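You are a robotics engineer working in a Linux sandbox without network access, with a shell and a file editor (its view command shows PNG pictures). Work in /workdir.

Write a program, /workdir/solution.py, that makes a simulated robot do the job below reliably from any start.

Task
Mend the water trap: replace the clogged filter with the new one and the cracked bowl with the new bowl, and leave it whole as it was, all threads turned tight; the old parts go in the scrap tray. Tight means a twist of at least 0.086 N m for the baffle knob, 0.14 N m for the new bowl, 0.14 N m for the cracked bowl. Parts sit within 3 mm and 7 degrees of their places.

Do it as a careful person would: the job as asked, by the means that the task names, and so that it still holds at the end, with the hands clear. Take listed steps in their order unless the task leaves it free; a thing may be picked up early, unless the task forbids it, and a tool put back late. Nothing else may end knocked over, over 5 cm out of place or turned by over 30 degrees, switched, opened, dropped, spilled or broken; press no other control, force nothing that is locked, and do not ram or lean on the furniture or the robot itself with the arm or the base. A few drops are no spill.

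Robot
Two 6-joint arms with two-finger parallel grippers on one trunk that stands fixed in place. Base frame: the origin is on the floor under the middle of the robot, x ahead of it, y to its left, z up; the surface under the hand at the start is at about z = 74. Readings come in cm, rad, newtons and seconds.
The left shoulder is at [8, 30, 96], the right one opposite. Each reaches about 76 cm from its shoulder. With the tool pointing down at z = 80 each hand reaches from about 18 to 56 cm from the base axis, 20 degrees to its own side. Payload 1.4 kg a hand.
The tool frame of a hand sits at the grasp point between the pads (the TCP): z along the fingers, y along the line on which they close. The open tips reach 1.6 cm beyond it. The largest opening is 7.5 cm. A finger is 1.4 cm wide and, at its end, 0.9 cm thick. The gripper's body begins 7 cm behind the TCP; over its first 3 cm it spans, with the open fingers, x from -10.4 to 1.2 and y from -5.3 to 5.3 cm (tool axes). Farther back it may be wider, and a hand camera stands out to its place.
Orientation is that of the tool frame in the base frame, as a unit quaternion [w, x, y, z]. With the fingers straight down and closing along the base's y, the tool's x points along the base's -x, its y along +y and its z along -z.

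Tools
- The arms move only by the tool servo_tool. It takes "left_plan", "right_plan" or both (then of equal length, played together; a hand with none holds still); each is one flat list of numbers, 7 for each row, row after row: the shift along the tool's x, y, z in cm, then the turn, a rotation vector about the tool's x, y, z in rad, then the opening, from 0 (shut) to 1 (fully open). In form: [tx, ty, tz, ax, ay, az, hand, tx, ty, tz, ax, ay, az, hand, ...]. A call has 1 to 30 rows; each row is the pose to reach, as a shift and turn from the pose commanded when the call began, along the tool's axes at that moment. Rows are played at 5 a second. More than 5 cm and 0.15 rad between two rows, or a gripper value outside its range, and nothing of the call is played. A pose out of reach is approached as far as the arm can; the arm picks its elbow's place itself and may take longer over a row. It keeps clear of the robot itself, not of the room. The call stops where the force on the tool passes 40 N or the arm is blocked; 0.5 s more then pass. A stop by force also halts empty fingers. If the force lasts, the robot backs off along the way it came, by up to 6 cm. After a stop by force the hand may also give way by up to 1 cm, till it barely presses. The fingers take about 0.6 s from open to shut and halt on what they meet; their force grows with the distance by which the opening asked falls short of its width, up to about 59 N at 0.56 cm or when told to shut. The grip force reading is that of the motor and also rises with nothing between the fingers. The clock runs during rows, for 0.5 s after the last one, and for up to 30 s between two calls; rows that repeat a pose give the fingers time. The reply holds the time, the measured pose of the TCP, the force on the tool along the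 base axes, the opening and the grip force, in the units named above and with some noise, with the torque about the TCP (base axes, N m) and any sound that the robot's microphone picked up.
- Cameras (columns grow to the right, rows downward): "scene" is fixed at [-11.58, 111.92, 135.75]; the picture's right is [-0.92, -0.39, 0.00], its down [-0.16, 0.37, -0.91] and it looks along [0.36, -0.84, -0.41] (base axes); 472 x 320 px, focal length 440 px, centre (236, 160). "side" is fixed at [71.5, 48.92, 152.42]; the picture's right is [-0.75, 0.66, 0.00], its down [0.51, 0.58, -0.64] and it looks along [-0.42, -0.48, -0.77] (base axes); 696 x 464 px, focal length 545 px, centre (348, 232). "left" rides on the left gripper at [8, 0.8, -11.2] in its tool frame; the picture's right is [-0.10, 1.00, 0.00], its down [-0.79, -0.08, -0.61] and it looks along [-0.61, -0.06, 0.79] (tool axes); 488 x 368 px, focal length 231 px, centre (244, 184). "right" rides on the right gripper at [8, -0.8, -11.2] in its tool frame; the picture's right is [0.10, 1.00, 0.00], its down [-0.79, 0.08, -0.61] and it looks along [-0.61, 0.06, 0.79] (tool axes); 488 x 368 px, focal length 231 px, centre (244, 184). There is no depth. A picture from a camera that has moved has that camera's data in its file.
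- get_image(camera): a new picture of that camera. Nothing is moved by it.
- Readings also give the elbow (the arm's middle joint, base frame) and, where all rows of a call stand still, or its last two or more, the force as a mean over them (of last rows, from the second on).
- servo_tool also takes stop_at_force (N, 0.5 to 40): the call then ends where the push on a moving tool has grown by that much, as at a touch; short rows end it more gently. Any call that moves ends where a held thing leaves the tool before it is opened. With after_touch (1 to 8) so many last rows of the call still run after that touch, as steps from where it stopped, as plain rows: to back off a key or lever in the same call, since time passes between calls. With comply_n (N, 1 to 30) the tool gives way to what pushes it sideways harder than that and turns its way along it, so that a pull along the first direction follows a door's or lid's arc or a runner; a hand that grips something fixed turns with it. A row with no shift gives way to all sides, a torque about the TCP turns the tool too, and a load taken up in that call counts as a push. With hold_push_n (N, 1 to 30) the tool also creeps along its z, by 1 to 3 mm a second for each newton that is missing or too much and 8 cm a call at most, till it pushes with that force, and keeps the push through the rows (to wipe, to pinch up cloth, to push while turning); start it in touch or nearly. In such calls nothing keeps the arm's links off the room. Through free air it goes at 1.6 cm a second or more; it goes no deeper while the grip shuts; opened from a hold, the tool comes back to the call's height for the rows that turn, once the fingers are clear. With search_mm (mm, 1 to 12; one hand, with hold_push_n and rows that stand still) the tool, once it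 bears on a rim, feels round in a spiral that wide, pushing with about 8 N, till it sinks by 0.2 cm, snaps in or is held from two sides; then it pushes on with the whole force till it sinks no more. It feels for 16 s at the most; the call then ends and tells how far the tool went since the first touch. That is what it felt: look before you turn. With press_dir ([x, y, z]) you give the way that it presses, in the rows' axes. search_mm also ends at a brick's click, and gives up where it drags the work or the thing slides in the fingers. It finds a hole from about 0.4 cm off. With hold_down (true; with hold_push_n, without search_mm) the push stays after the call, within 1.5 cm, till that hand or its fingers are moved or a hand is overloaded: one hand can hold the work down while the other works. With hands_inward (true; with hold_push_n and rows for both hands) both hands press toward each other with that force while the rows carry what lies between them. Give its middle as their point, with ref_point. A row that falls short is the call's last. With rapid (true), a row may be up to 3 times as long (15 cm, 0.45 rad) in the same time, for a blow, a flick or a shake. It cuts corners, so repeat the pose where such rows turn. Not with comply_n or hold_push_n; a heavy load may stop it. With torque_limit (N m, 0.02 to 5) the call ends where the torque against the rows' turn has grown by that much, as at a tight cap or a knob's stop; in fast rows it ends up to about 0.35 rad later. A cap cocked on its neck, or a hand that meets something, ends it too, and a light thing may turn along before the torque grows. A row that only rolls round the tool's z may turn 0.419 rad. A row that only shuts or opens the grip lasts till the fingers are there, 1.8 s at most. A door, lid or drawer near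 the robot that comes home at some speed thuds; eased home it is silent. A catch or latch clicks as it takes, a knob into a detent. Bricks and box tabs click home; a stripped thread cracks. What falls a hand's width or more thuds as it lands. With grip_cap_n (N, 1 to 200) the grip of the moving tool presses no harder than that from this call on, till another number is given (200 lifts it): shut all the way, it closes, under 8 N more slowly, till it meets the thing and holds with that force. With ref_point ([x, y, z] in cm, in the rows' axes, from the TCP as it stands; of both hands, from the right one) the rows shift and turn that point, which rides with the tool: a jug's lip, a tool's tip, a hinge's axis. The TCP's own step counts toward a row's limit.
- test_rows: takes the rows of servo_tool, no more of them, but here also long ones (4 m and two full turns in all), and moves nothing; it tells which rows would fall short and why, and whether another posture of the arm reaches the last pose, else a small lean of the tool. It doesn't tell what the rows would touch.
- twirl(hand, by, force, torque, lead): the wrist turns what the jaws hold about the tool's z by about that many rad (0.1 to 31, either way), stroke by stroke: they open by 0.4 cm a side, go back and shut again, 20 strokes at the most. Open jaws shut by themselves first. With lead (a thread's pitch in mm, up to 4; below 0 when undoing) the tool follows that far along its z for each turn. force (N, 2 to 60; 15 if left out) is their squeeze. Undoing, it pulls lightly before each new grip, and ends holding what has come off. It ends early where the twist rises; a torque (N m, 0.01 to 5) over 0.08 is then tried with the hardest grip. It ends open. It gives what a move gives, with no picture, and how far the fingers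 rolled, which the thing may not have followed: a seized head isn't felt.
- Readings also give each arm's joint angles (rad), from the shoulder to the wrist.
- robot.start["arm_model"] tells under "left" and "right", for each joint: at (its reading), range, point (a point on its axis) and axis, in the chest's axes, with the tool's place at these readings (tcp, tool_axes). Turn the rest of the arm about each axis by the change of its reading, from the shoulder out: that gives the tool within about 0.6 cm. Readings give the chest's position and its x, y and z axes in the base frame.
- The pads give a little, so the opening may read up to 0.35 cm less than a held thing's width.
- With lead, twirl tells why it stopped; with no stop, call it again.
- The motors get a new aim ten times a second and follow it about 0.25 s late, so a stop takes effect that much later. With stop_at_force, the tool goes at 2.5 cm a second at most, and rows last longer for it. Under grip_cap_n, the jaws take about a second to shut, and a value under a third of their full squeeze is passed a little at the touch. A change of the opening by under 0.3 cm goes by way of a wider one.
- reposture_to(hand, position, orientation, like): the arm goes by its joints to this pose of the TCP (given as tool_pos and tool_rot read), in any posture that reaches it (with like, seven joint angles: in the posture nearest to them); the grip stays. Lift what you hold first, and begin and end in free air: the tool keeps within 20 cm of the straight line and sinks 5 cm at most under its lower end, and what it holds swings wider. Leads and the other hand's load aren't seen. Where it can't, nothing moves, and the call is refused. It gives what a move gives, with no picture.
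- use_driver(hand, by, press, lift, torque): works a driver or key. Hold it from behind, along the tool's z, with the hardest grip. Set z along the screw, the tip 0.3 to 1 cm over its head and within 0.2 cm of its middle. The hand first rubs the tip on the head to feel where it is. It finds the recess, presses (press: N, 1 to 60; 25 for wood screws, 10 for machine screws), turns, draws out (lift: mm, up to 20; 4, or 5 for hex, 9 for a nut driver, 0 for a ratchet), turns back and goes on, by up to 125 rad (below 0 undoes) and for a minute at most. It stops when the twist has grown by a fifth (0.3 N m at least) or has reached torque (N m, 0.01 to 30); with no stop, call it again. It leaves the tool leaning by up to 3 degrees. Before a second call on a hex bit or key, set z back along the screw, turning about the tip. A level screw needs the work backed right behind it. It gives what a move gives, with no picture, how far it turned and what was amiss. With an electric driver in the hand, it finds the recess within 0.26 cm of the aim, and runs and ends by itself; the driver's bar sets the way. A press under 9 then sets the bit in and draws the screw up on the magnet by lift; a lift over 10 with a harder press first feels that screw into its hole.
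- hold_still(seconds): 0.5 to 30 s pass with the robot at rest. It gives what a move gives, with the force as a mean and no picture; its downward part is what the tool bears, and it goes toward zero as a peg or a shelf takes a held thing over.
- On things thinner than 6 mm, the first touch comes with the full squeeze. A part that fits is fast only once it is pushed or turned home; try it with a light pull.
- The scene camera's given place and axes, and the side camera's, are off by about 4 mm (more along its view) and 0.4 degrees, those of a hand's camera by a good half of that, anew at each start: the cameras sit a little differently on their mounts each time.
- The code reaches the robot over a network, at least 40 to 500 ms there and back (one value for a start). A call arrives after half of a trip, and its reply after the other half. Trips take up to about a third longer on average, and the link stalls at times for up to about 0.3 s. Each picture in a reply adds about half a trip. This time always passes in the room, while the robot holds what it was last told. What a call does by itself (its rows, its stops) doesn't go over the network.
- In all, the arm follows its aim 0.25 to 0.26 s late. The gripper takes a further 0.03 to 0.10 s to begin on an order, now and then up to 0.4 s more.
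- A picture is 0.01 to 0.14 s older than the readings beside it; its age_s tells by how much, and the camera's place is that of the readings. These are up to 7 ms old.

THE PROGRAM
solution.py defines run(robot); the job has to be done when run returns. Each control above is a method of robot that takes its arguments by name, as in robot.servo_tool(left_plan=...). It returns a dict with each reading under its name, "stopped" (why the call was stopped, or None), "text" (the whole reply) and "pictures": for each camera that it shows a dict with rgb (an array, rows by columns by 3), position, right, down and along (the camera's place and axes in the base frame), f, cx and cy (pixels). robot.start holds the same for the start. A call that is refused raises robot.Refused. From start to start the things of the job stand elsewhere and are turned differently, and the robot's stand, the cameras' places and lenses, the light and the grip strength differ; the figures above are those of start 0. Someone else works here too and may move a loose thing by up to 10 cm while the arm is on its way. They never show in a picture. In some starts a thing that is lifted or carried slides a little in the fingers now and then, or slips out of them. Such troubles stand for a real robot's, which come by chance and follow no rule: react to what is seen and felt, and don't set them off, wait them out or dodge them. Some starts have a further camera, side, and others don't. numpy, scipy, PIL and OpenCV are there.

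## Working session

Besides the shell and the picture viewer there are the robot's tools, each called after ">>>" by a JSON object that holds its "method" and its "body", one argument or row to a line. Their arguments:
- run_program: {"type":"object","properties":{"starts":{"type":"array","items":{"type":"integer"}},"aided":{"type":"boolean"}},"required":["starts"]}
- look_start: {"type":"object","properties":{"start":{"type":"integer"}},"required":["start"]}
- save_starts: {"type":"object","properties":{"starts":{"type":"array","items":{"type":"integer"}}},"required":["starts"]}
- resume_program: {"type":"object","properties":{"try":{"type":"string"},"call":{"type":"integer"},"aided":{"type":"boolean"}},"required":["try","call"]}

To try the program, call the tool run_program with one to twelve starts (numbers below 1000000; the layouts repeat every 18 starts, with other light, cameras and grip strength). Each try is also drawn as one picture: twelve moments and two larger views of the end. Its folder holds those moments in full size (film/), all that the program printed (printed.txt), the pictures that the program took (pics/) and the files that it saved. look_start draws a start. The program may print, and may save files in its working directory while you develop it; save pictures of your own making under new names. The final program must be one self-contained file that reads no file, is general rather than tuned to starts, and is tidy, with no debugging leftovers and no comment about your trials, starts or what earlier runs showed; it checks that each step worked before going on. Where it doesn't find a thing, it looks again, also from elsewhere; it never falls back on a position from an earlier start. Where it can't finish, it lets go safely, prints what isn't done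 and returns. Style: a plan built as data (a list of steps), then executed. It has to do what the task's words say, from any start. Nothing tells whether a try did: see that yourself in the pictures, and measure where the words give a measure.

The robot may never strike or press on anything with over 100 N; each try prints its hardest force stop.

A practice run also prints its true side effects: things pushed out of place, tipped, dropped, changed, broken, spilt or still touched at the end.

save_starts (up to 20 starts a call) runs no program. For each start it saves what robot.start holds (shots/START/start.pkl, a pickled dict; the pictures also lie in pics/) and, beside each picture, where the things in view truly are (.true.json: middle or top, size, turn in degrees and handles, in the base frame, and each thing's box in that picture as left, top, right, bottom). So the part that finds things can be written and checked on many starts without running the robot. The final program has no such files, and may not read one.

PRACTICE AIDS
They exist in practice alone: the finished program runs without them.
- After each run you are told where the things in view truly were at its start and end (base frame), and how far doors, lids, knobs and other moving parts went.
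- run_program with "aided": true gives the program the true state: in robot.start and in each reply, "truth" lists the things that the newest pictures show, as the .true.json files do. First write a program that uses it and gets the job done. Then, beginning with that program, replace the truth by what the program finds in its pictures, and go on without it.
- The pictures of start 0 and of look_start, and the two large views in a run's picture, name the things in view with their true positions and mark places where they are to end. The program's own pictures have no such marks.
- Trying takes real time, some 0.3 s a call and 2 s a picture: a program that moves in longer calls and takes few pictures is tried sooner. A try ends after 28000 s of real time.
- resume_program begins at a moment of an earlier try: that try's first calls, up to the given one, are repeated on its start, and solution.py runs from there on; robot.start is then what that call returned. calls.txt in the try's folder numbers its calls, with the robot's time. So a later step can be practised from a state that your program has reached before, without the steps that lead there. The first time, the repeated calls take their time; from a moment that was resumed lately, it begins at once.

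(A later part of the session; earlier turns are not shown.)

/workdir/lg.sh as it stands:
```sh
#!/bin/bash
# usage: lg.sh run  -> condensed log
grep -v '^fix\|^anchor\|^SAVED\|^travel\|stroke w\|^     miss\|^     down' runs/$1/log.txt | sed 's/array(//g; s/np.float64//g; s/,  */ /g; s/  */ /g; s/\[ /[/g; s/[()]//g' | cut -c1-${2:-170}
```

```bash
cd /workdir && cat src/60_job.py src/70_trap.py src/90_run.py
```

```text
# ---------------------------------------------------------------- picking up and setting down

CARRY_GRIP, TWIST_GRIP, HARDEST_GRIP = 15.0, 20.0, 55.0


class Handler(Watcher):
    """Moves loose parts from place to place."""

    def free_sites(self, part):
        """Places on the board with room around them, with a cost for being far from the trap or the arm."""
        bench = self.bench
        arm = min(self.arms, key=lambda arm: norm((arm.shoulder - bench.trap)[:2]))
        points = np.array(list(itertools.product(np.arange(-10.0, 10.1), np.arange(-15.0, 15.1), [0.0])))
        gap = np.min([bench.gap(points + EZ * h, part) for h in (1.0, 2.2)], 0) - part.shape.radius
        reach = np.linalg.norm((points - arm.shoulder)[:, :2], axis=1)
        cost = (0.04 * np.linalg.norm(points - bench.trap, axis=1) + 0.1 * np.maximum(np.abs(reach - 34) - 4, 0)
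                + 0.1 * np.maximum(20 + arm.shoulder[0] - points[:, 0], 0) + 0.4 * np.maximum(5.0 - gap, 0))
        sites = []
        for k in np.argsort(cost):
            if gap[k] > 2.0 and not bench.in_tray(points[k]) and all(norm(points[k] - s.p) > 5 for s, _ in sites):
                sites.append((along(points[k]), cost[k]))
        return sites[:6]

    def lying_sites(self, part):
        """Free places at which a lying part is turned so that a hand can stand it up."""
        sites = []
        for (site, cost), angle in itertools.product(self.free_sites(part)[:2], SPINS[::3]):
            pose = along(site.p + EZ * part.shape.radius - heading(angle) * part.shape.height / 2, heading(angle))
            merit = max(grasps(arm, self.bench, part, pose, 2.2)[1][LEANS == 0.85].max() for arm in self.arms)
            sites.append((pose, cost - merit))
        return sorted(sites, key=lambda site: site[1])[:4]

    def tray_sites(self, part):
        """Places in the tray: for a bowl near one end, so that the other stays free."""
        bench, radius = self.bench, part.shape.radius
        half = TRAY_HALF[:2] - radius - 1.4
        spots = np.array([[x, y, TRAY_FLOOR] for x in np.linspace(-1, 1, 5) * half[0] for y in np.linspace(-0.5, 0.5, 3) * half[1]])
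        points = bench.tray.pose.place(spots)
        gap = bench.gap(points + EZ * 1.5, part) - radius
        cost = -0.5 * np.minimum(gap, 2.5) + 0.5 * (part.kind is BOWL) * (half[0] - np.abs(spots[:, 0]))
        return [(along(points[k]), cost[k]) for k in np.argsort(cost)[:8] if gap[k] > 0.6]

    def trap_sites(self, part):
        return [(along(at_height(self.bench.trap, part.kind.loose)), 0.0)]

    def choose(self, part, sites, lean, spare):
        """The arm and the grip that serve best to move a part to one of the sites, or None."""
        best, choice = -np.inf, None
        for arm in sorted(self.arms, key=lambda arm: arm.parked):
            tools, merits = grasps(arm, self.bench, part, part.pose, spare)
            merits = merits - np.abs(LEANS - lean)[:, None] - 0.7 * arm.parked
            merits = merits - 0.1 * np.abs(wrap(yaw_of(tools) - arm.bearing(part.pose.p))).reshape(merits.shape)
            for row, (site, cost) in itertools.product(np.argsort(-merits.max(1)), sites):
                if merits[row].max() + 2.9 - cost > best:
                    tool = tools[row * len(SPINS) + merits[row].argmax()]
                    total = merits[row].max() + placings(arm, self.bench, part, site, pinched(tool.inverse() @ part.pose))[1] - cost
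                    if total > best:
                        best, choice = total, (arm, tool, part.kind.width + spare)
        LOG('choose', part.name, '%.2f' % best, choice and (choice[0].name, choice[1].p, choice[1].axis, spare))  # DEV
        return choice

    def fetch(self, part, sites, lean=0.0):
        """Picks a part up for one of the sites, by way of stops on the board where no one grip serves."""
        for _ in range(8):
            if part.pose is None:
                self.search(part)
            ways = [(sites, lean), (self.free_sites, 0.0)] + [(self.lying_sites, np.pi / 2)] * (not part.upright)
            for spare, (goal, liked) in itertools.product((2.2, 1.3), ways):
                choice = self.choose(part, goal(part), liked, spare)
                if choice:
                    break
            else:
                part.lose(part.middle)
                raise Trouble(f"neither hand can take the {part.name} where it is")
            if self.pick(part, *choice):
                if goal == sites:
                    return
                self.set_down(goal)
        raise Trouble(f"the {part.name} could not be picked up")

    def come_down(self, part, arm, tool, opening):
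        """Brings the open fingers round a part, looking on the way. False where things are not as planned."""
        rise, planned = part.kind.rise, part.pose
        self.travel(arm, self.raised(arm, tool, rise, 10.5 - tool.p[2]), opening)
        for height in (0.72 * rise, 0.0):
            sight = self.look(arm)
            if not self.confirm(part, sight, 0.9):
                self.glide_to(arm, self.raised(arm, arm.pose, 0.0, 10.5 - arm.pose.p[2]))
                if self.bench.on_trap(part) or not self.spot(part, [sight], 0.12):
                    part.lose(part.middle)
                return False
            if norm(part.pose.p - planned.p) > 0.8 or angle_between(part.pose.axis, planned.axis) > 0.25:
                return False
            if height and self.notice(sight, part):
                return False
            S = swing(planned.axis, part.pose.axis)
            self.glide_to(arm, Pose(part.pose.p + S @ (tool.p - planned.p) + EZ * height, S @ tool.R))
        arm.relax(rest=0)
        sight = self.look(arm)
        there = self.confirm(part, sight, 0.9) or sight.shown(part, part.pose) < 0.3
        if there and norm(arm.pose.local(part.pose.p) - tool.local(planned.p)) < 0.5:
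            return True
        self.glide_to(arm, arm.pose.moved(EZ * rise))
        return False

    def pick(self, part, arm, tool, opening):
        """Takes a part up. False where it turned out to lie elsewhere."""
        kind = part.kind
        if not self.come_down(part, arm, tool, opening):
            return False
        arm.jaws(0.0, grip_cap_n=CARRY_GRIP)
        before = self.look(arm)
        LOG('   gripped', part.name, arm.width)  # DEV
        if abs(arm.width - kind.width) > 0.45:
            self.let_go(arm, kind)
            raise Trouble(f"the fingers missed the {part.name}")
        if not self.confirm(part, before, 0.45):
            part.pose = part.pose.moved(-arm.pose.R[:, 1] * arm.pose.local(part.middle)[1])
        self.held = Hold(arm, part, pinched(arm.pose.inverse() @ part.pose))
        if kind.pitch and self.bench.on_trap(part):
            self.try_lift(before)
        part.lose(part.middle)
        self.glide_to(arm, arm.pose.moved(EZ * (tool.p[2] + kind.rise - arm.pose.p[2])), speed=5.0)
        self.sits_still(self.look(arm))
        return True

    def try_lift(self, before):
        """Lifts a part a little off its thread, and puts it back if the whole trap comes along."""
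        arm, part = self.held.arm, self.held.part
        down = arm.pose
        self.glide_to(arm, down.moved(EZ * 0.8), speed=3.0)
        if self.head_follows(before, self.look(arm)):
            self.glide_to(arm, down, speed=3.0)
            self.let_go(arm, part.kind)
            raise Trouble(f"the {part.name} is still on its thread", back=1)

    def let_go(self, arm, kind):
        arm.relax(rest=0)
        arm.jaws(kind.width + 1.6)
        self.held = None
        self.glide_to(arm, self.raised(arm, arm.pose, 0.8 * kind.rise, kind.rise))

    def bring_over(self, sites):
        """Carries the held part to just over one of the sites. Gives that and the tool pose that sets it there."""
        arm, part = self.held.arm, self.held.part
        for _ in range(5):
            options = [(site, cost, *placings(arm, self.bench, part, site, self.held.inside, 0.1)) for site, cost in sites(part)]
            site, _, tool, merit = max(options, key=lambda option: option[3] - option[1], default=(None, 0, None, -np.inf))
            if not np.isfinite(merit):
                raise Trouble(f"there is no room to put the {part.name} down")
            self.travel(arm, tool.moved(EZ * part.kind.rise))
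            sight, tray = self.look(arm), self.bench.tray
            still = self.sits_still(sight)
            if self.bench.in_tray(site.p) and not self.confirm(tray, sight, 0.7):
                self.search(tray)
            elif not self.notice(sight) and still:
                return site, tool
        raise Trouble(f"the {part.name} could not be brought to its place")

    def set_down(self, sites):
        arm, part = self.held.arm, self.held.part
        site, tool = self.bring_over(sites)
        self.glide_to(arm, tool.moved(EZ * 0.03), speed=6.0)
        self.check_grip()
        part.pose = site
        self.let_go(arm, part.kind)
        sight = self.look(arm)
        if not self.confirm(part, sight, 0.9) and not self.spot(part, [sight], 0.12):
            self.search(part)

    def recover(self):
        """Frees the hands after a step that went wrong: what is held goes down on the board."""
        for arm in self.arms:
            if not arm.parked:
                if not (self.held and self.held.arm is arm):
                    arm.jaws(min(max(arm.width, 2.0) + 1.6, FULL_OPENING))
                arm.go(self.raised(arm, arm.pose, 0.0, 13.0 - arm.pose.p[2]), speed=5.0)
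        self.check_grip()
        if self.held:
            self.sits_still(self.look(self.held.arm))
            standing = self.held.arm.pose.R[2] @ self.held.inside.axis > 0.5
            self.set_down(lambda part: self.free_sites(part) + ([] if standing else self.lying_sites(part)))


# ---------------------------------------------------------------- work on the trap

class Twist:
    """A hand that turns a threaded part stroke by stroke, following the thread up or down."""

    def __init__(self, arm, part, lean, low, high):
        self.arm, self.kind, self.foot, self.lean = arm, part.kind, part.pose.p, lean
        self.low, self.high, self.middle = low, high, (low + high) / 2

    @property
    def yaw(self):
        return self.middle + wrap(self.arm.yaw - self.middle)

    def tool(self, yaw, climb=0.0):
        return along(self.foot + EZ * climb) @ grip(self.kind, yaw, self.lean)

    def roll(self, yaw, pitch=0.0, **options):
        start = self.yaw
        yaws = np.linspace(start, yaw, int(abs(yaw - start) / 0.1) + 2)[1:]
        done = self.arm.glide([self.tool(y, pitch * (y - start) / (2 * np.pi)) for y in yaws], **options)
        height = self.foot[2] + pitch * (self.yaw - start) / (2 * np.pi)
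        self.foot = at_height(self.foot, np.clip(height, self.kind.seat, self.kind.loose))
        return done

    def stroke(self, start, end, force, **options):
        """Grips the part at one yaw and lets go at another. Gives the turns made, and whether the twist rose."""
        arm = self.arm
        if not self.roll(start):
            raise Trouble(f"the {arm.name} hand was stopped beside the trap: {arm.stopped}")
        arm.jaws(0.0, grip_cap_n=force)
        if abs(arm.width - self.kind.width) > 0.6:
            raise Trouble("the fingers missed what they were to turn")
        self.roll(end, self.kind.pitch, **options)
        LOG('   stroke w %.2f' % arm.width, 'rolled %.2f' % (self.yaw - start), self.tool(end).gap_to(arm.pose)[:3], 'lag %.0f' % (1000 * (arm.aim - arm.q)[5]), arm.reply[arm.name + '_ft_torque'])  # DEV
        risen = "torque" in (arm.stopped or "")
        arm.jaws(self.kind.width + 1.8)
        return abs(self.yaw - start) / (2 * np.pi), risen

    def undo(self, turns, force):
        """Breaks the thread loose with a short, firm stroke and goes on with long ones."""
        turns -= self.stroke(self.middle - 0.4, self.middle + 0.4, force, speed=5.0)[0]
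        while turns > 0:
            turns -= max(self.stroke(self.low, self.high, max(TWIST_GRIP, force - 15.0))[0], 0.1)
            self.arm.look()

    def do_up(self, turns):
        """Turns till the part seats, then slowly till the twist is twice what counts as tight. False if never."""
        kind = self.kind
        while turns > 0:
            made, seated = self.stroke(self.high, self.low, TWIST_GRIP, torque_limit=kind.tight)
            turns -= max(made, 0.1)
            self.arm.look()
            if (seated or turns <= 0) and any(
                    self.stroke(self.middle + 0.4, self.middle - 0.4, force, speed=1.5, torque_limit=2 * kind.tight)[1]
                    for force in (kind.force, kind.force + 15.0)):
                return True
        return False

    def leave(self):
        """The pose over the part that the hand can rise to."""
        yaws = np.linspace(self.low, self.high, 9)
        room = self.arm.room(batch([self.tool(yaw, self.kind.rise) for yaw in yaws]))
        self.roll(yaws[(np.minimum(room, 0.15) - 0.02 * np.abs(yaws - self.yaw)).argmax()])
        return self.tool(self.yaw, self.kind.rise)


FEELERS = np.array([[0.0, 0.0, 0.0]] + [0.13 * heading(a) for a in np.arange(5) * 0.8 * np.pi])


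class Fitter(Handler):
    """The steps of the repair. Each can be begun again after a mishap."""

    def look_round(self):
        bench = self.bench
        self.find([part for part in (bench.parts["cracked bowl"], bench.tray, bench.parts["new bowl"], bench.parts["new filter"])
                   if part.pose is None])
        for part in (bench.parts["baffle knob"], bench.parts["clogged filter"]):
            part.pose = along(at_height(bench.trap, part.kind.seat))

    def stroke_range(self, part):
        """The arm, the lean and the widest range of yaws with which a part on the trap can be turned."""
        kind, best = part.kind, (0.5, None)
        for arm, lean in itertools.product(self.arms, (0.0, -0.1, -0.2)):
            yaws = arm.bearing(self.bench.trap) + np.arange(-2.2, 2.21, 0.05)
            tools = along(part.pose.p) @ batch([grip(kind, yaw, lean) for yaw in yaws])
            gap = self.bench.gap(tools.place(hand_points(kind.width + 1.8)), part).min(-1)
            runs, count = ndi.label((arm.room(tools) > 0.07) & (gap > 0.25))
            for run in range(1, count + 1):
                low, high = yaws[runs == run][[0, -1]]
                merit = high - low + 2 * lean - 0.3 * arm.parked - 0.02 * norm(arm.shoulder - tools.p[0]) + 1.0
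                if merit > best[0] and high - low > 0.8:
                    best = (merit, (arm, lean, low, high))
        if best[1] is None:
            raise Trouble(f"neither hand has room to turn the {part.name}")
        LOG('strokes', best[1][0].name, best[1][1:])  # DEV
        return best[1]

    def straddle(self, part):
        """Brings the open fingers down round a part on the trap."""
        kind = part.kind
        arm, lean, low, high = self.stroke_range(part)
        twist, yaws = Twist(arm, part, lean, low, high), np.linspace(low, high, 9)
        tools = batch([twist.tool(yaw) for yaw in yaws])
        tool = tools[(ease_of(arm, self.bench, tools, kind.width + 1.8, kind.rise, part) - 0.2 * np.abs(yaws - yaws[4])).argmax()]
        self.travel(arm, tool.moved(EZ * kind.rise), kind.width + 1.8)
        arm.look()
        self.glide_to(arm, tool.moved(EZ * kind.rise * 0.7))
        self.glide_to(arm, tool)
        arm.look()
        return twist

    def height_on_trap(self, part):
        """How high the foot of a part sits on the trap, or None where it is found elsewhere."""
        if not self.inspect(part):
            part.lose(self.bench.trap)
            self.search(part)
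        return part.pose.p[2] if self.bench.on_trap(part) else None

    def unscrew(self, name):
        part = self.bench.parts[name]
        kind, height = part.kind, self.height_on_trap(part)
        for force in (kind.force + 5.0, HARDEST_GRIP, HARDEST_GRIP):
            if height is None:
                return
            twist = self.straddle(part)
            twist.undo(max(kind.loose - height, 0.0) / kind.pitch + 0.9, force)
            part.pose = along(twist.foot)
            self.glide_to(twist.arm, twist.leave())
            height = self.height_on_trap(part)
            if height is not None and height > kind.loose - 0.15:
                return
        raise Trouble(f"the {name} does not come loose")

    def scrap(self, name):
        part, bench = self.bench.parts[name], self.bench
        for thing in (bench.tray, part):
            if thing.pose is None:
                self.search(thing)
        if not bench.in_tray(part.middle, 0.8):
            self.fetch(part, self.tray_sites)
            self.set_down(self.tray_sites)
        if not bench.in_tray(part.middle, 0.8):
            raise Trouble(f"the {name} is not in the tray")

    def set_aside(self, name):
        part = self.bench.parts[name]
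        if part.pose is None:
            self.search(part)
        if self.bench.on_trap(part):
            self.fetch(part, self.free_sites)
            self.set_down(self.free_sites)
        if self.bench.on_trap(part):
            raise Trouble(f"the {name} is still on the trap")

    def measure_stud(self):
        if not self.inspect(self.bench.head):
            raise Trouble("the bare stud of the trap is not seen")

    def mount(self, name):
        """Lowers a part over the stud till it rests on the trap."""
        part = self.bench.parts[name]
        kind = part.kind
        if part.pose is None:
            self.search(part)
        if not self.bench.on_trap(part) or part.pose.p[2] > kind.loose + 0.25:
            self.fetch(part, self.trap_sites, 0.0 if kind is BOWL else 0.55)
            arm = self.held.arm
            if not any(self.lower_over_stud() for _ in range(3)):
                raise Trouble(f"the {name} keeps sliding in the fingers")
            part.pose = along(at_height(self.bench.trap, kind.loose))
            self.let_go(arm, kind)
        height = self.height_on_trap(part)
        if height is None or height > kind.loose + 0.25:
            raise Trouble(f"the {name} did not go onto the trap")

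    def lower_over_stud(self):
        """Takes the held part down to where it rests. False where it slid in the fingers on the way."""
        arm, kind = self.held.arm, self.held.part.kind
        tool = self.bring_over(self.trap_sites)[1]
        for height in kind.entries:
            if not self.slip_over(height, tool.R):
                self.glide_to(arm, self.raised(arm, arm.pose, 0.0, STUD_TOP + 2.0 - arm.pose.place(self.held.inside.p)[2]), speed=5.0)
                return False
        foot, above = self.held.inside.p, np.inf
        while 0.35 < arm.pose.place(foot)[2] - kind.loose < above - 0.2:
            above = arm.pose.place(foot)[2] - kind.loose
            self.glide_to(arm, Pose(at_height(self.bench.trap, kind.loose + max(above - 0.9, 0.0)) - tool.R @ foot, tool.R), speed=3.0)
            LOG('     down', arm.pose.place(foot) - self.bench.trap)  # DEV
        return True

    def slip_over(self, height, R):
        """Centres the held part over an edge of the trap and lowers it past. False where it slid in the fingers."""
        arm, foot = self.held.arm, self.held.inside.p
        for feeler in FEELERS:
            entry = at_height(self.bench.trap + feeler, height)
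            start = Pose(entry - 0.45 * arm.dip_way(foot)[0] - R @ foot, R)
            if abs(arm.pose.p[2] - start.p[2] - 1.0) > 0.5:
                self.glide_to(arm, start.moved(EZ * 1.0))
            self.glide_to(arm, start, speed=5.0)
            arm.relax(rest=0)
            for _ in range(2):
                if not self.sits_still(self.look(arm)):
                    return False
                self.centre(foot, entry)
            arm.dip(arm.pose.place(foot)[2] - height + 0.55, foot)
            sight = self.look(arm)
            LOG('     dipped', arm.pose.place(foot) - entry)  # DEV
            if not self.sits_still(sight):
                return False
            if arm.pose.place(foot)[2] < height - 0.15:
                return True
        raise Trouble(f"the {self.held.part.name} does not go over the stud")

    def centre(self, foot, entry):
        arm = self.held.arm
        for _ in range(6):
            at = arm.pose.place(foot)
            miss = entry - at - arm.dip_way(foot)[0] * (at[2] - entry[2])
            LOG('     miss', miss[:2], 'above %.2f' % (at[2] - entry[2]))  # DEV
            if norm(miss) < 0.05:
                break
            arm.trim(miss, foot)

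    def screw_on(self, name):
        part = self.bench.parts[name]
        kind = part.kind
        if not self.bench.on_trap(part):
            raise Trouble(f"the {name} is not on the trap", back=1)
        twist = self.straddle(part)
        tight = twist.do_up((part.pose.p[2] - kind.seat) / kind.pitch + 2.0)
        part.pose = along(twist.foot)
        self.glide_to(twist.arm, twist.leave())
        height = self.height_on_trap(part)
        if height is None or height > kind.seat + 0.2 or not tight:
            raise Trouble(f"the {name} did not screw down tight", back=1)

    def withdraw(self):
        for arm in self.arms:
            if not arm.parked:
                self.park(arm)


# ---------------------------------------------------------------- the plan

PLAN = [
    ("find the trap, the tray and the new parts", Fitter.look_round, ()),
    ("unscrew the cracked bowl", Fitter.unscrew, ("cracked bowl",)),
    ("put the cracked bowl in the scrap tray", Fitter.scrap, ("cracked bowl",)),
    ("unscrew the baffle knob", Fitter.unscrew, ("baffle knob",)),
    ("set the baffle knob aside", Fitter.set_aside, ("baffle knob",)),
    ("put the clogged filter in the scrap tray", Fitter.scrap, ("clogged filter",)),
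    ("measure the bare stud", Fitter.measure_stud, ()),
    ("put the new filter on the stud", Fitter.mount, ("new filter",)),
    ("put the baffle knob on the stud", Fitter.mount, ("baffle knob",)),
    ("screw the baffle knob tight", Fitter.screw_on, ("baffle knob",)),
    ("put the new bowl on the trap", Fitter.mount, ("new bowl",)),
    ("screw the new bowl tight", Fitter.screw_on, ("new bowl",)),
    ("take the hands clear", Fitter.withdraw, ()),
]
TRIES_PER_STEP = 6


def run(robot):
    robot = Tap(robot)  # DEV
    fitter, done, failures = Fitter(robot), 0, [0] * len(PLAN)
    fitter, done = RESTORE(robot) or (fitter, 0)  # DEV

    def attempt(words, action, *things):
        """The trouble that an action ran into, or None."""
        try:
            action(fitter, *things)
        except (Trouble, robot.Refused) as trouble:
            print(f"Trouble while trying to {words}: {trouble}")
            LOG('TROUBLE', words, trouble)  # DEV
            return trouble
        return None

    while done < len(PLAN) and failures[done] < TRIES_PER_STEP:
        words, action, things = PLAN[done]
        LOG('=====', done, words); STORE(robot, fitter, done)  # DEV
        trouble = attempt(words, action, *things)
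        if trouble is None:
            done += 1
        else:
            failures[done] += 1
            done -= getattr(trouble, "back", 0)
            all(attempt("free the hands", Fitter.recover) for _ in range(3))
    if done < len(PLAN):
        attempt("take the hands clear", Fitter.withdraw)
    print("Not done: " + "; ".join(words for words, _, _ in PLAN[done:]) if done < len(PLAN) else "The water trap is mended.")
```

```bash
cd /workdir && ./lg.sh 027_start4 160 | head -150
```

```text
===== 0 find the trap the tray and the new parts
spot cracked bowl 1.22 [-5.03 1.56 3.05] [0.01 -0.01 1. ] E[0.01 0.02 0.02] t0
spot scrap tray 1.19 [6.86 5.64 -0.27] [-0.02 -0.01 1. ] E[0.14 -0.06 -0.27] t0
spot new bowl 0.52 [0.12 23.66 -0.98] [0. -0. 1.] E[0.03 0.06 -0.01] t0
spot new filter 1.80 [-2.54 -8.02 -0.04] [-0.01 0. 1. ] E[0.04 -0.02 -0.04] t0
===== 1 unscrew the cracked bowl
spot scrap tray 0.00 None None
spot new bowl 0.00 None None
 gauge cracked bowl q 0.45 shown 2.00 [0.05 -0.05 3.04] [0. -0.] 'E[0.02 0.01 0.02] t0'
strokes left 0.0 -2.6710803467668547 1.4789196532331306
spot new bowl 0.00 None None
spot scrap tray 0.00 None None
spot new bowl 0.00 None None
 gauge cracked bowl q 0.46 shown 2.00 [0.02 0.07 3.43] [-0. -0.] 'E[0.04 -0.04 0.01] t0'
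===== 2 put the cracked bowl in the scrap tray
choose cracked bowl 6.44 'left' [-5.09 1.64 7.18] [0. 0. -1.] 2.2
 confirm cracked bowl q 0.41 shown 1.00 [-0.06 0.04 0.14] 'E[-0.03 -0.01 0.15] t0'
spot new filter 0.00 None None
spot new bowl 0.00 None None
 confirm cracked bowl q 0.44 shown 1.00 [0.01 0.01 0.12] 'E[-0.02 -0. 0.13] t0'
 confirm cracked bowl q 0.51 shown 1.00 [-0. 0.03 0.12] 'E[-0.03 0.01 0.13] t0'
 gripped cracked bowl 4.12
 confirm cracked bowl q 0.48 shown 1.00 [-0.06 -0.13 0.1 ] 'E[-0.02 0.07 0.11] t0'
 head 112 still 16.6 risen 27.1
 in hand cracked bowl same q 0.39 free q 0.28 [0.79 0.02 -0.17 -0.01 0.14 0. ] err E[-0.01 0.08 0.05] t1 w 4.12
 in hand cracked bowl same q 0.38 free q 0.27 [0.56 0.08 -0.13 -0.02 0.09 0. ] err E[0.07 0.04 -0.04] t0 w 4.12
 confirm scrap tray q 0.52 shown 0.70 [-0.04 -0.05 -0.17] 'E[0.09 -0.02 -0.18] t0'
spot scrap tray 0.00 None None
spot new filter 0.01 [-11.69 14.88 -0.03] [-0.01 0.01 1. ] E[-9.1 22.9 -0.03] t0
spot new bowl 0.00 None None
 confirm cracked bowl q 0.68 shown 1.00 [0.2 -0.2 0.1] 'E[0.07 0.08 0.08] t0'
===== 3 unscrew the baffle knob
spot new bowl 0.00 None None
 gauge baffle knob q 0.69 shown 2.00 [-0.06 -0.1 6.63] [-0.01 -0. ] 'E[-0.03 -0.04 0.02] t0'
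strokes left 0.0 -2.672509507028005 1.4774904929719803
spot new bowl 0.00 None None
spot scrap tray 0.00 None None
spot new bowl 0.00 None None
 gauge baffle knob q 0.71 shown 2.00 [0.04 0.1 7.23] [-0.01 0. ] 'E[0. 0.06 0.02] t0'
===== 4 set the baffle knob aside
choose baffle knob 5.55 'left' [-5.13 1.64 9.08] [0. 0. -1.] 2.2
 confirm baffle knob q 0.77 shown 1.00 [-0.05 0.03 0.11] 'E[-0.05 0.1 0.13] t0'
spot new filter 0.00 None None
spot new bowl 0.00 None None
 confirm baffle knob q 0.73 shown 1.00 [-0. 0.01 0.12] 'E[-0.06 0.11 0.13] t0'
 confirm baffle knob q 0.66 shown 1.00 [-0.03 0.01 0.15] 'E[-0.1 0.12 0.16] t0'
 gripped baffle knob 2.49
 confirm baffle knob q 0.62 shown 1.00 [0.1 -0.13 -0.03] 'E[0. 0.01 -0.02] t0'
 head 419 still 111.7 risen 254.7
 in hand baffle knob same q 0.19 free q 0.49 [0. 0.06 -0.07 -0. -0.43 -0. ] err E[0.04 0.08 0.47] t1 w 2.49
SLID baffle knob [0.03 0.05 0.07 -0.21 -0.37 0. ] E[-0.18 0.28 0.48] t1
 in hand baffle knob same q 0.58 free q 0.68 [-0.15 -0.07 0.68 -0. 0.4 -0. ] err E[-0.23 -0.06 0.46] t10 w 2.49
SLID baffle knob [0.08 -0.03 -0.69 -0.28 0.28 -0. ] E[0.04 0.1 -0.22] t10
spot new filter 0.00 None None
spot new bowl 0.00 None None
 in hand baffle knob same q 0.61 free q 0.62 [-0.05 -0.02 0.05 0. -0.01 -0. ] err E[0.07 0.21 -0.2 ] t2 w 2.49
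spot scrap tray 0.00 None None
spot new filter 0.00 None None
spot new bowl 0.00 None None
 confirm baffle knob q 0.76 shown 1.00 [-0.14 -0.07 0. ] 'E[0.06 0.13 -0.01] t0'
===== 5 put the clogged filter in the scrap tray
choose clogged filter 6.72 'left' [-5.16 1.64 6.45] [0. 0. -1.] 2.2
 confirm clogged filter q 0.62 shown 0.95 [0.02 0.06 0.07] 'E[-0. 0.11 0.07] t0'
spot new bowl 0.00 None None
 confirm clogged filter q 0.60 shown 0.95 [-0.02 0. 0.06] 'E[-0.02 0.08 0.06] t0'
 confirm clogged filter q 0.70 shown 0.95 [-0.09 0.04 0.16] 'E[-0.11 0.1 0.16] t0'
 gripped clogged filter 1.83
 confirm clogged filter q 0.65 shown 0.94 [0.1 -0. 0.07] 'E[0.01 0.13 0.07] t0'
 in hand clogged filter same q 0.76 free q 0.75 [-0.14 -0.06 0.07 0.03 -0.02 0. ] err E[-0. 0.09 -0.01] t0 w 1.83
 in hand clogged filter same q 0.67 free q 0.88 [-0.25 -0.03 0.3 0. 0.02 -0. ] err E[0.11 0.11 -0.05] t0 w 1.83
SLID clogged filter [-0.1 -0.23 -0.3 0.02 -0. 0. ] E[0.01 -0.15 -0.35] t0
 confirm scrap tray q 0.49 shown 0.59 [-0.07 -0.02 -0.15] 'E[0.02 -0.02 -0.15] t0'
spot scrap tray 0.00 None None
spot new filter 0.00 None None
spot new bowl 0.00 None None
 in hand clogged filter same q 0.89 free q 0.54 [-0.91 0.02 1.19 0. -0.56 0. ] err E[-0.07 -0.17 -0.35] t1 w 1.83
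 confirm scrap tray q 0.44 shown 0.62 [0.04 0.03 -0.21] 'E[0.08 0.07 -0.21] t0'
search scrap tray [6.72 5.68 1.2 ]
spot scrap tray 0.00 None None
spot scrap tray 0.82 [6.67 5.83 0.02] [0.03 -0.02 1. ] E[0.01 0.11 0.02] t0
 in hand clogged filter same q 0.86 free q 0.50 [-1.04 0.02 1.25 0. -0.6 0. ] err E[-0.03 -0.21 -0.33] t2 w 1.77
 confirm scrap tray q 0.47 shown 0.59 [0.1 0.09 -0.16] 'E[0.08 0.25 -0.16] t0'
spot scrap tray 0.00 None None
spot new filter 0.00 None None
spot new bowl 0.00 None None
 confirm clogged filter q 0.85 shown 1.00 [0.18 0.2 -0.16] 'E[0.03 -0.03 -0.16] t0'
===== 6 measure the bare stud
spot baffle knob 0.00 None None
spot new bowl 0.00 None None
 gauge trap head q 0.71 shown 2.00 [-0. 0.05 0.02] [0.01 -0.01] 'E[0.44 0.08 0.07] t0'
===== 7 put the new filter on the stud
choose new filter 5.28 'left' [-2.78 -8.24 2.2 ] [0.37 0.37 -0.85] 2.2
 confirm new filter q 1.00 shown 1.00 [-0.05 -0.01 -0.06] 'E[-0. -0.03 -0.06] t0'
spot scrap tray 0.00 None None
spot new bowl 0.00 None None
 confirm new filter q 1.00 shown 1.00 [0.01 -0. -0.05] 'E[0.01 -0.03 -0.05] t0'
 confirm new filter q 0.99 shown 1.00 [0. 0.01 0.07] 'E[0.01 -0.02 0.07] t0'
 gripped new filter 1.8
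 confirm new filter q 0.96 shown 1.00 [-0.12 0.15 0.02] 'E[0.08 0.03 0.02] t1'
 in hand new filter same q 0.96 free q 0.93 [0.1 -0.01 -0.04 0. 0.03 0. ] err E[0.08 -0.01 -0.05] t1 w 1.80
 in hand new filter same q 0.90 free q 0.93 [-0.01 0.01 0.08 -0.01 0.02 -0.01] err E[0.07 -0. 0.04] t1 w 1.80
spot new bowl 0.00 None None
 in hand new filter same q 0.87 free q 0.86 [-0.53 -0.03 -0.29 0.01 -0.26 0. ] err E[0.09 0.05 -0.01] t0 w 1.80
 in hand new filter same q 0.91 free q 0.82 [-0.57 -0.02 -0.4 0. -0.3 0. ] err E[0.01 0.02 -0.02] t0 w 1.80
 dipped [-0.08 0.02 -0.31]
 in hand new filter same q 0.89 free q 0.92 [0.03 -0. 0.06 0. 0.02 -0. ] err E[0.01 0.07 -0.01] t1 w 1.80
spot scrap tray 0.00 None None
spot new bowl 0.00 None None
spot new bowl 0.00 None None
 gauge new filter q 0.94 shown 1.90 [-0.05 -0.04 4.19] [0. -0.] 'E[0.03 0.01 -0.01] t0'
===== 8 put the baffle knob on the stud
choose baffle knob 5.43 'left' [-5.29 11.97 1.85] [0. 0. -1.] 2.2
 confirm baffle knob q 0.73 shown 1.00 [0.01 -0.01 0.02] 'E[0.07 0.12 0.01] t0'
spot scrap tray 0.00 None None
 confirm baffle knob q 0.73 shown 1.00 [0.01 -0.01 0.04] 'E[0.07 0.11 0.03] t0'
 confirm baffle knob q 0.70 shown 1.00 [0.04 -0. 0. ] 'E[0.09 0.11 -0.01] t0'
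 gripped baffle knob 2.47
 confirm baffle knob q 0.61 shown 1.00 [0.04 0. -0.04] 'E[0.02 0.02 -0.05] t0'
 in hand baffle knob same q 0.64 free q 0.66 [-0.14 -0.04 0.15 0.02 -0.07 0. ] err E[0.1 0.06 0.05] t1 w 2.47
 in hand baffle knob same q 0.51 free q 0.43 [-0.36 0.01 -0.02 0. -0.51 0. ] err E[0.09 0.06 0.05] t0 w 2.47
 in hand baffle knob same q 0.45 free q 0.40 [-0.1 0.02 -0.17 -0.01 -0.4 -0. ] err E[0.05 0. -0.02] t0 w 2.47
 in hand baffle knob same q 0.49 free q 0.46 [-0.27 0.01 -0.24 0. -0.54 0. ] err E[0.1 0.02 0.02] t0 w 2.47
 dipped [0.03 -0.01 -0.21]
 in hand baffle knob same q 0.48 free q 0.63 [-0.15 -0.05 0.21 0.02 -0.06 0. ] err E[0.06 0.01 -0.02] t1 w 2.47
SLID baffle knob [0.13 -0.09 -0.21 -0.03 -0.05 -0. ] E[0.15 -0.06 -0.23] t1
 in hand baffle knob same q 0.62 free q 0.47 [-0.07 0.06 -0.52 0. -0.48 0. ] err E[0.17 -0.04 -0.15] t3 w 2.47
 in hand baffle knob same q 0.63 free q 0.51 [0.01 0.06 -0.54 0. -0.44 0. ] err E[0.13 0. -0.23] t3 w 2.47
 in hand baffle knob same q 0.63 free q 0.58 [-0.04 0.06 -0.48 0.01 -0.44 -0. ] err E[0.13 0. -0.23] t3 w 2.47
 dipped [0.09 -0.1 0.44]
 in hand baffle knob same q 0.62 free q 0.53 [-0.08 0.05 -0.39 0. -0.43 -0. ] err E[0.12 0.01 -0.27] t3 w 2.47
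 in hand baffle knob same q 0.57 free q 0.42 [-0.06 0.06 -0.53 0. -0.47 0. ] err E[0.15 -0.02 -0.19] t3 w 2.47
 in hand baffle knob same q 0.58 free q 0.61 [-0.03 -0. 0.01 0.02 -0.01 0. ] err E[0.14 -0.06 -0.18] t3 w 2.47
 dipped [0.2 -0.15 0.48]
 in hand baffle knob same q 0.61 free q 0.46 [-0.06 0.06 -0.54 0. -0.47 0. ] err E[0.16 -0.03 -0.23] t3 w 2.47
 in hand baffle knob same q 0.59 free q 0.41 [0.05 0.06 -0.49 0. -0.38 0. ] err E[0.1 -0.07 -0.21] t3 w 2.47
 in hand baffle knob same q 0.58 free q 0.64 [-0. 0. -0. 0.02 -0. 0. ] err E[0.09 -0.07 -0.21] t3 w 2.47
 dipped [0.29 -0.17 0.48]
 in hand baffle knob same q 0.58 free q 0.47 [-0.1 0.06 -0.51 0. -0.48 0. ] err E[0.11 -0.08 -0.23] t3 w 2.47
 in hand baffle knob same q 0.60 free q 0.51 [-0.06 0.06 -0.41 0. -0.42 0. ] err E[0.09 -0. -0.22] t3 w 2.47
 in hand baffle knob same q 0.59 free q 0.61 [-0.03 0. 0.02 0.02 -0.01 -0. ] err E[0.1 -0.01 -0.22] t3 w 2.47
 dipped [0.22 0.01 0.47]
 in hand baffle knob same q 0.60 free q 0.43 [-0.08 0.06 -0.48 0. -0.46 0. ] err E[0.09 -0. -0.24] t3 w 2.47
 in hand baffle knob same q 0.59 free q 0.43 [-0.27 0.05 -0.53 0. -0.61 0. ] err E[0.18 -0.02 -0.26] t3 w 2.47
 in hand baffle knob same q 0.60 free q 0.48 [-0.19 0.07 -0.19 -0.01 -0.4 0.02] err E[0.18 -0.04 -0.27] t3 w 2.47
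 dipped [0.18 -0.09 0.62]
 in hand baffle knob same q 0.60 free q 0.46 [-0.03 0.05 -0.58 0. -0.47 0. ] err E[0.15 -0.05 -0.19] t2 w 2.47
 in hand baffle knob same q 0.60 free q 0.39 [-0.16 0.05 -0.59 0. -0.55 0. ] err E[0.19 -0. -0.18] t2 w 2.47
 in hand baffle knob same q 0.62 free q 0.42 [-0.04 0.05 -0.37 0. -0.38 0. ] err E[0.19 -0.01 -0.26] t2 w 2.47
 dipped [0.18 -0.05 0.5 ]
 in hand baffle knob same q 0.58 free q 0.46 [-0.08 0.05 -0.53 0. -0.48 0. ] err E[0.1 -0.01 -0.21] t2 w 2.47
```

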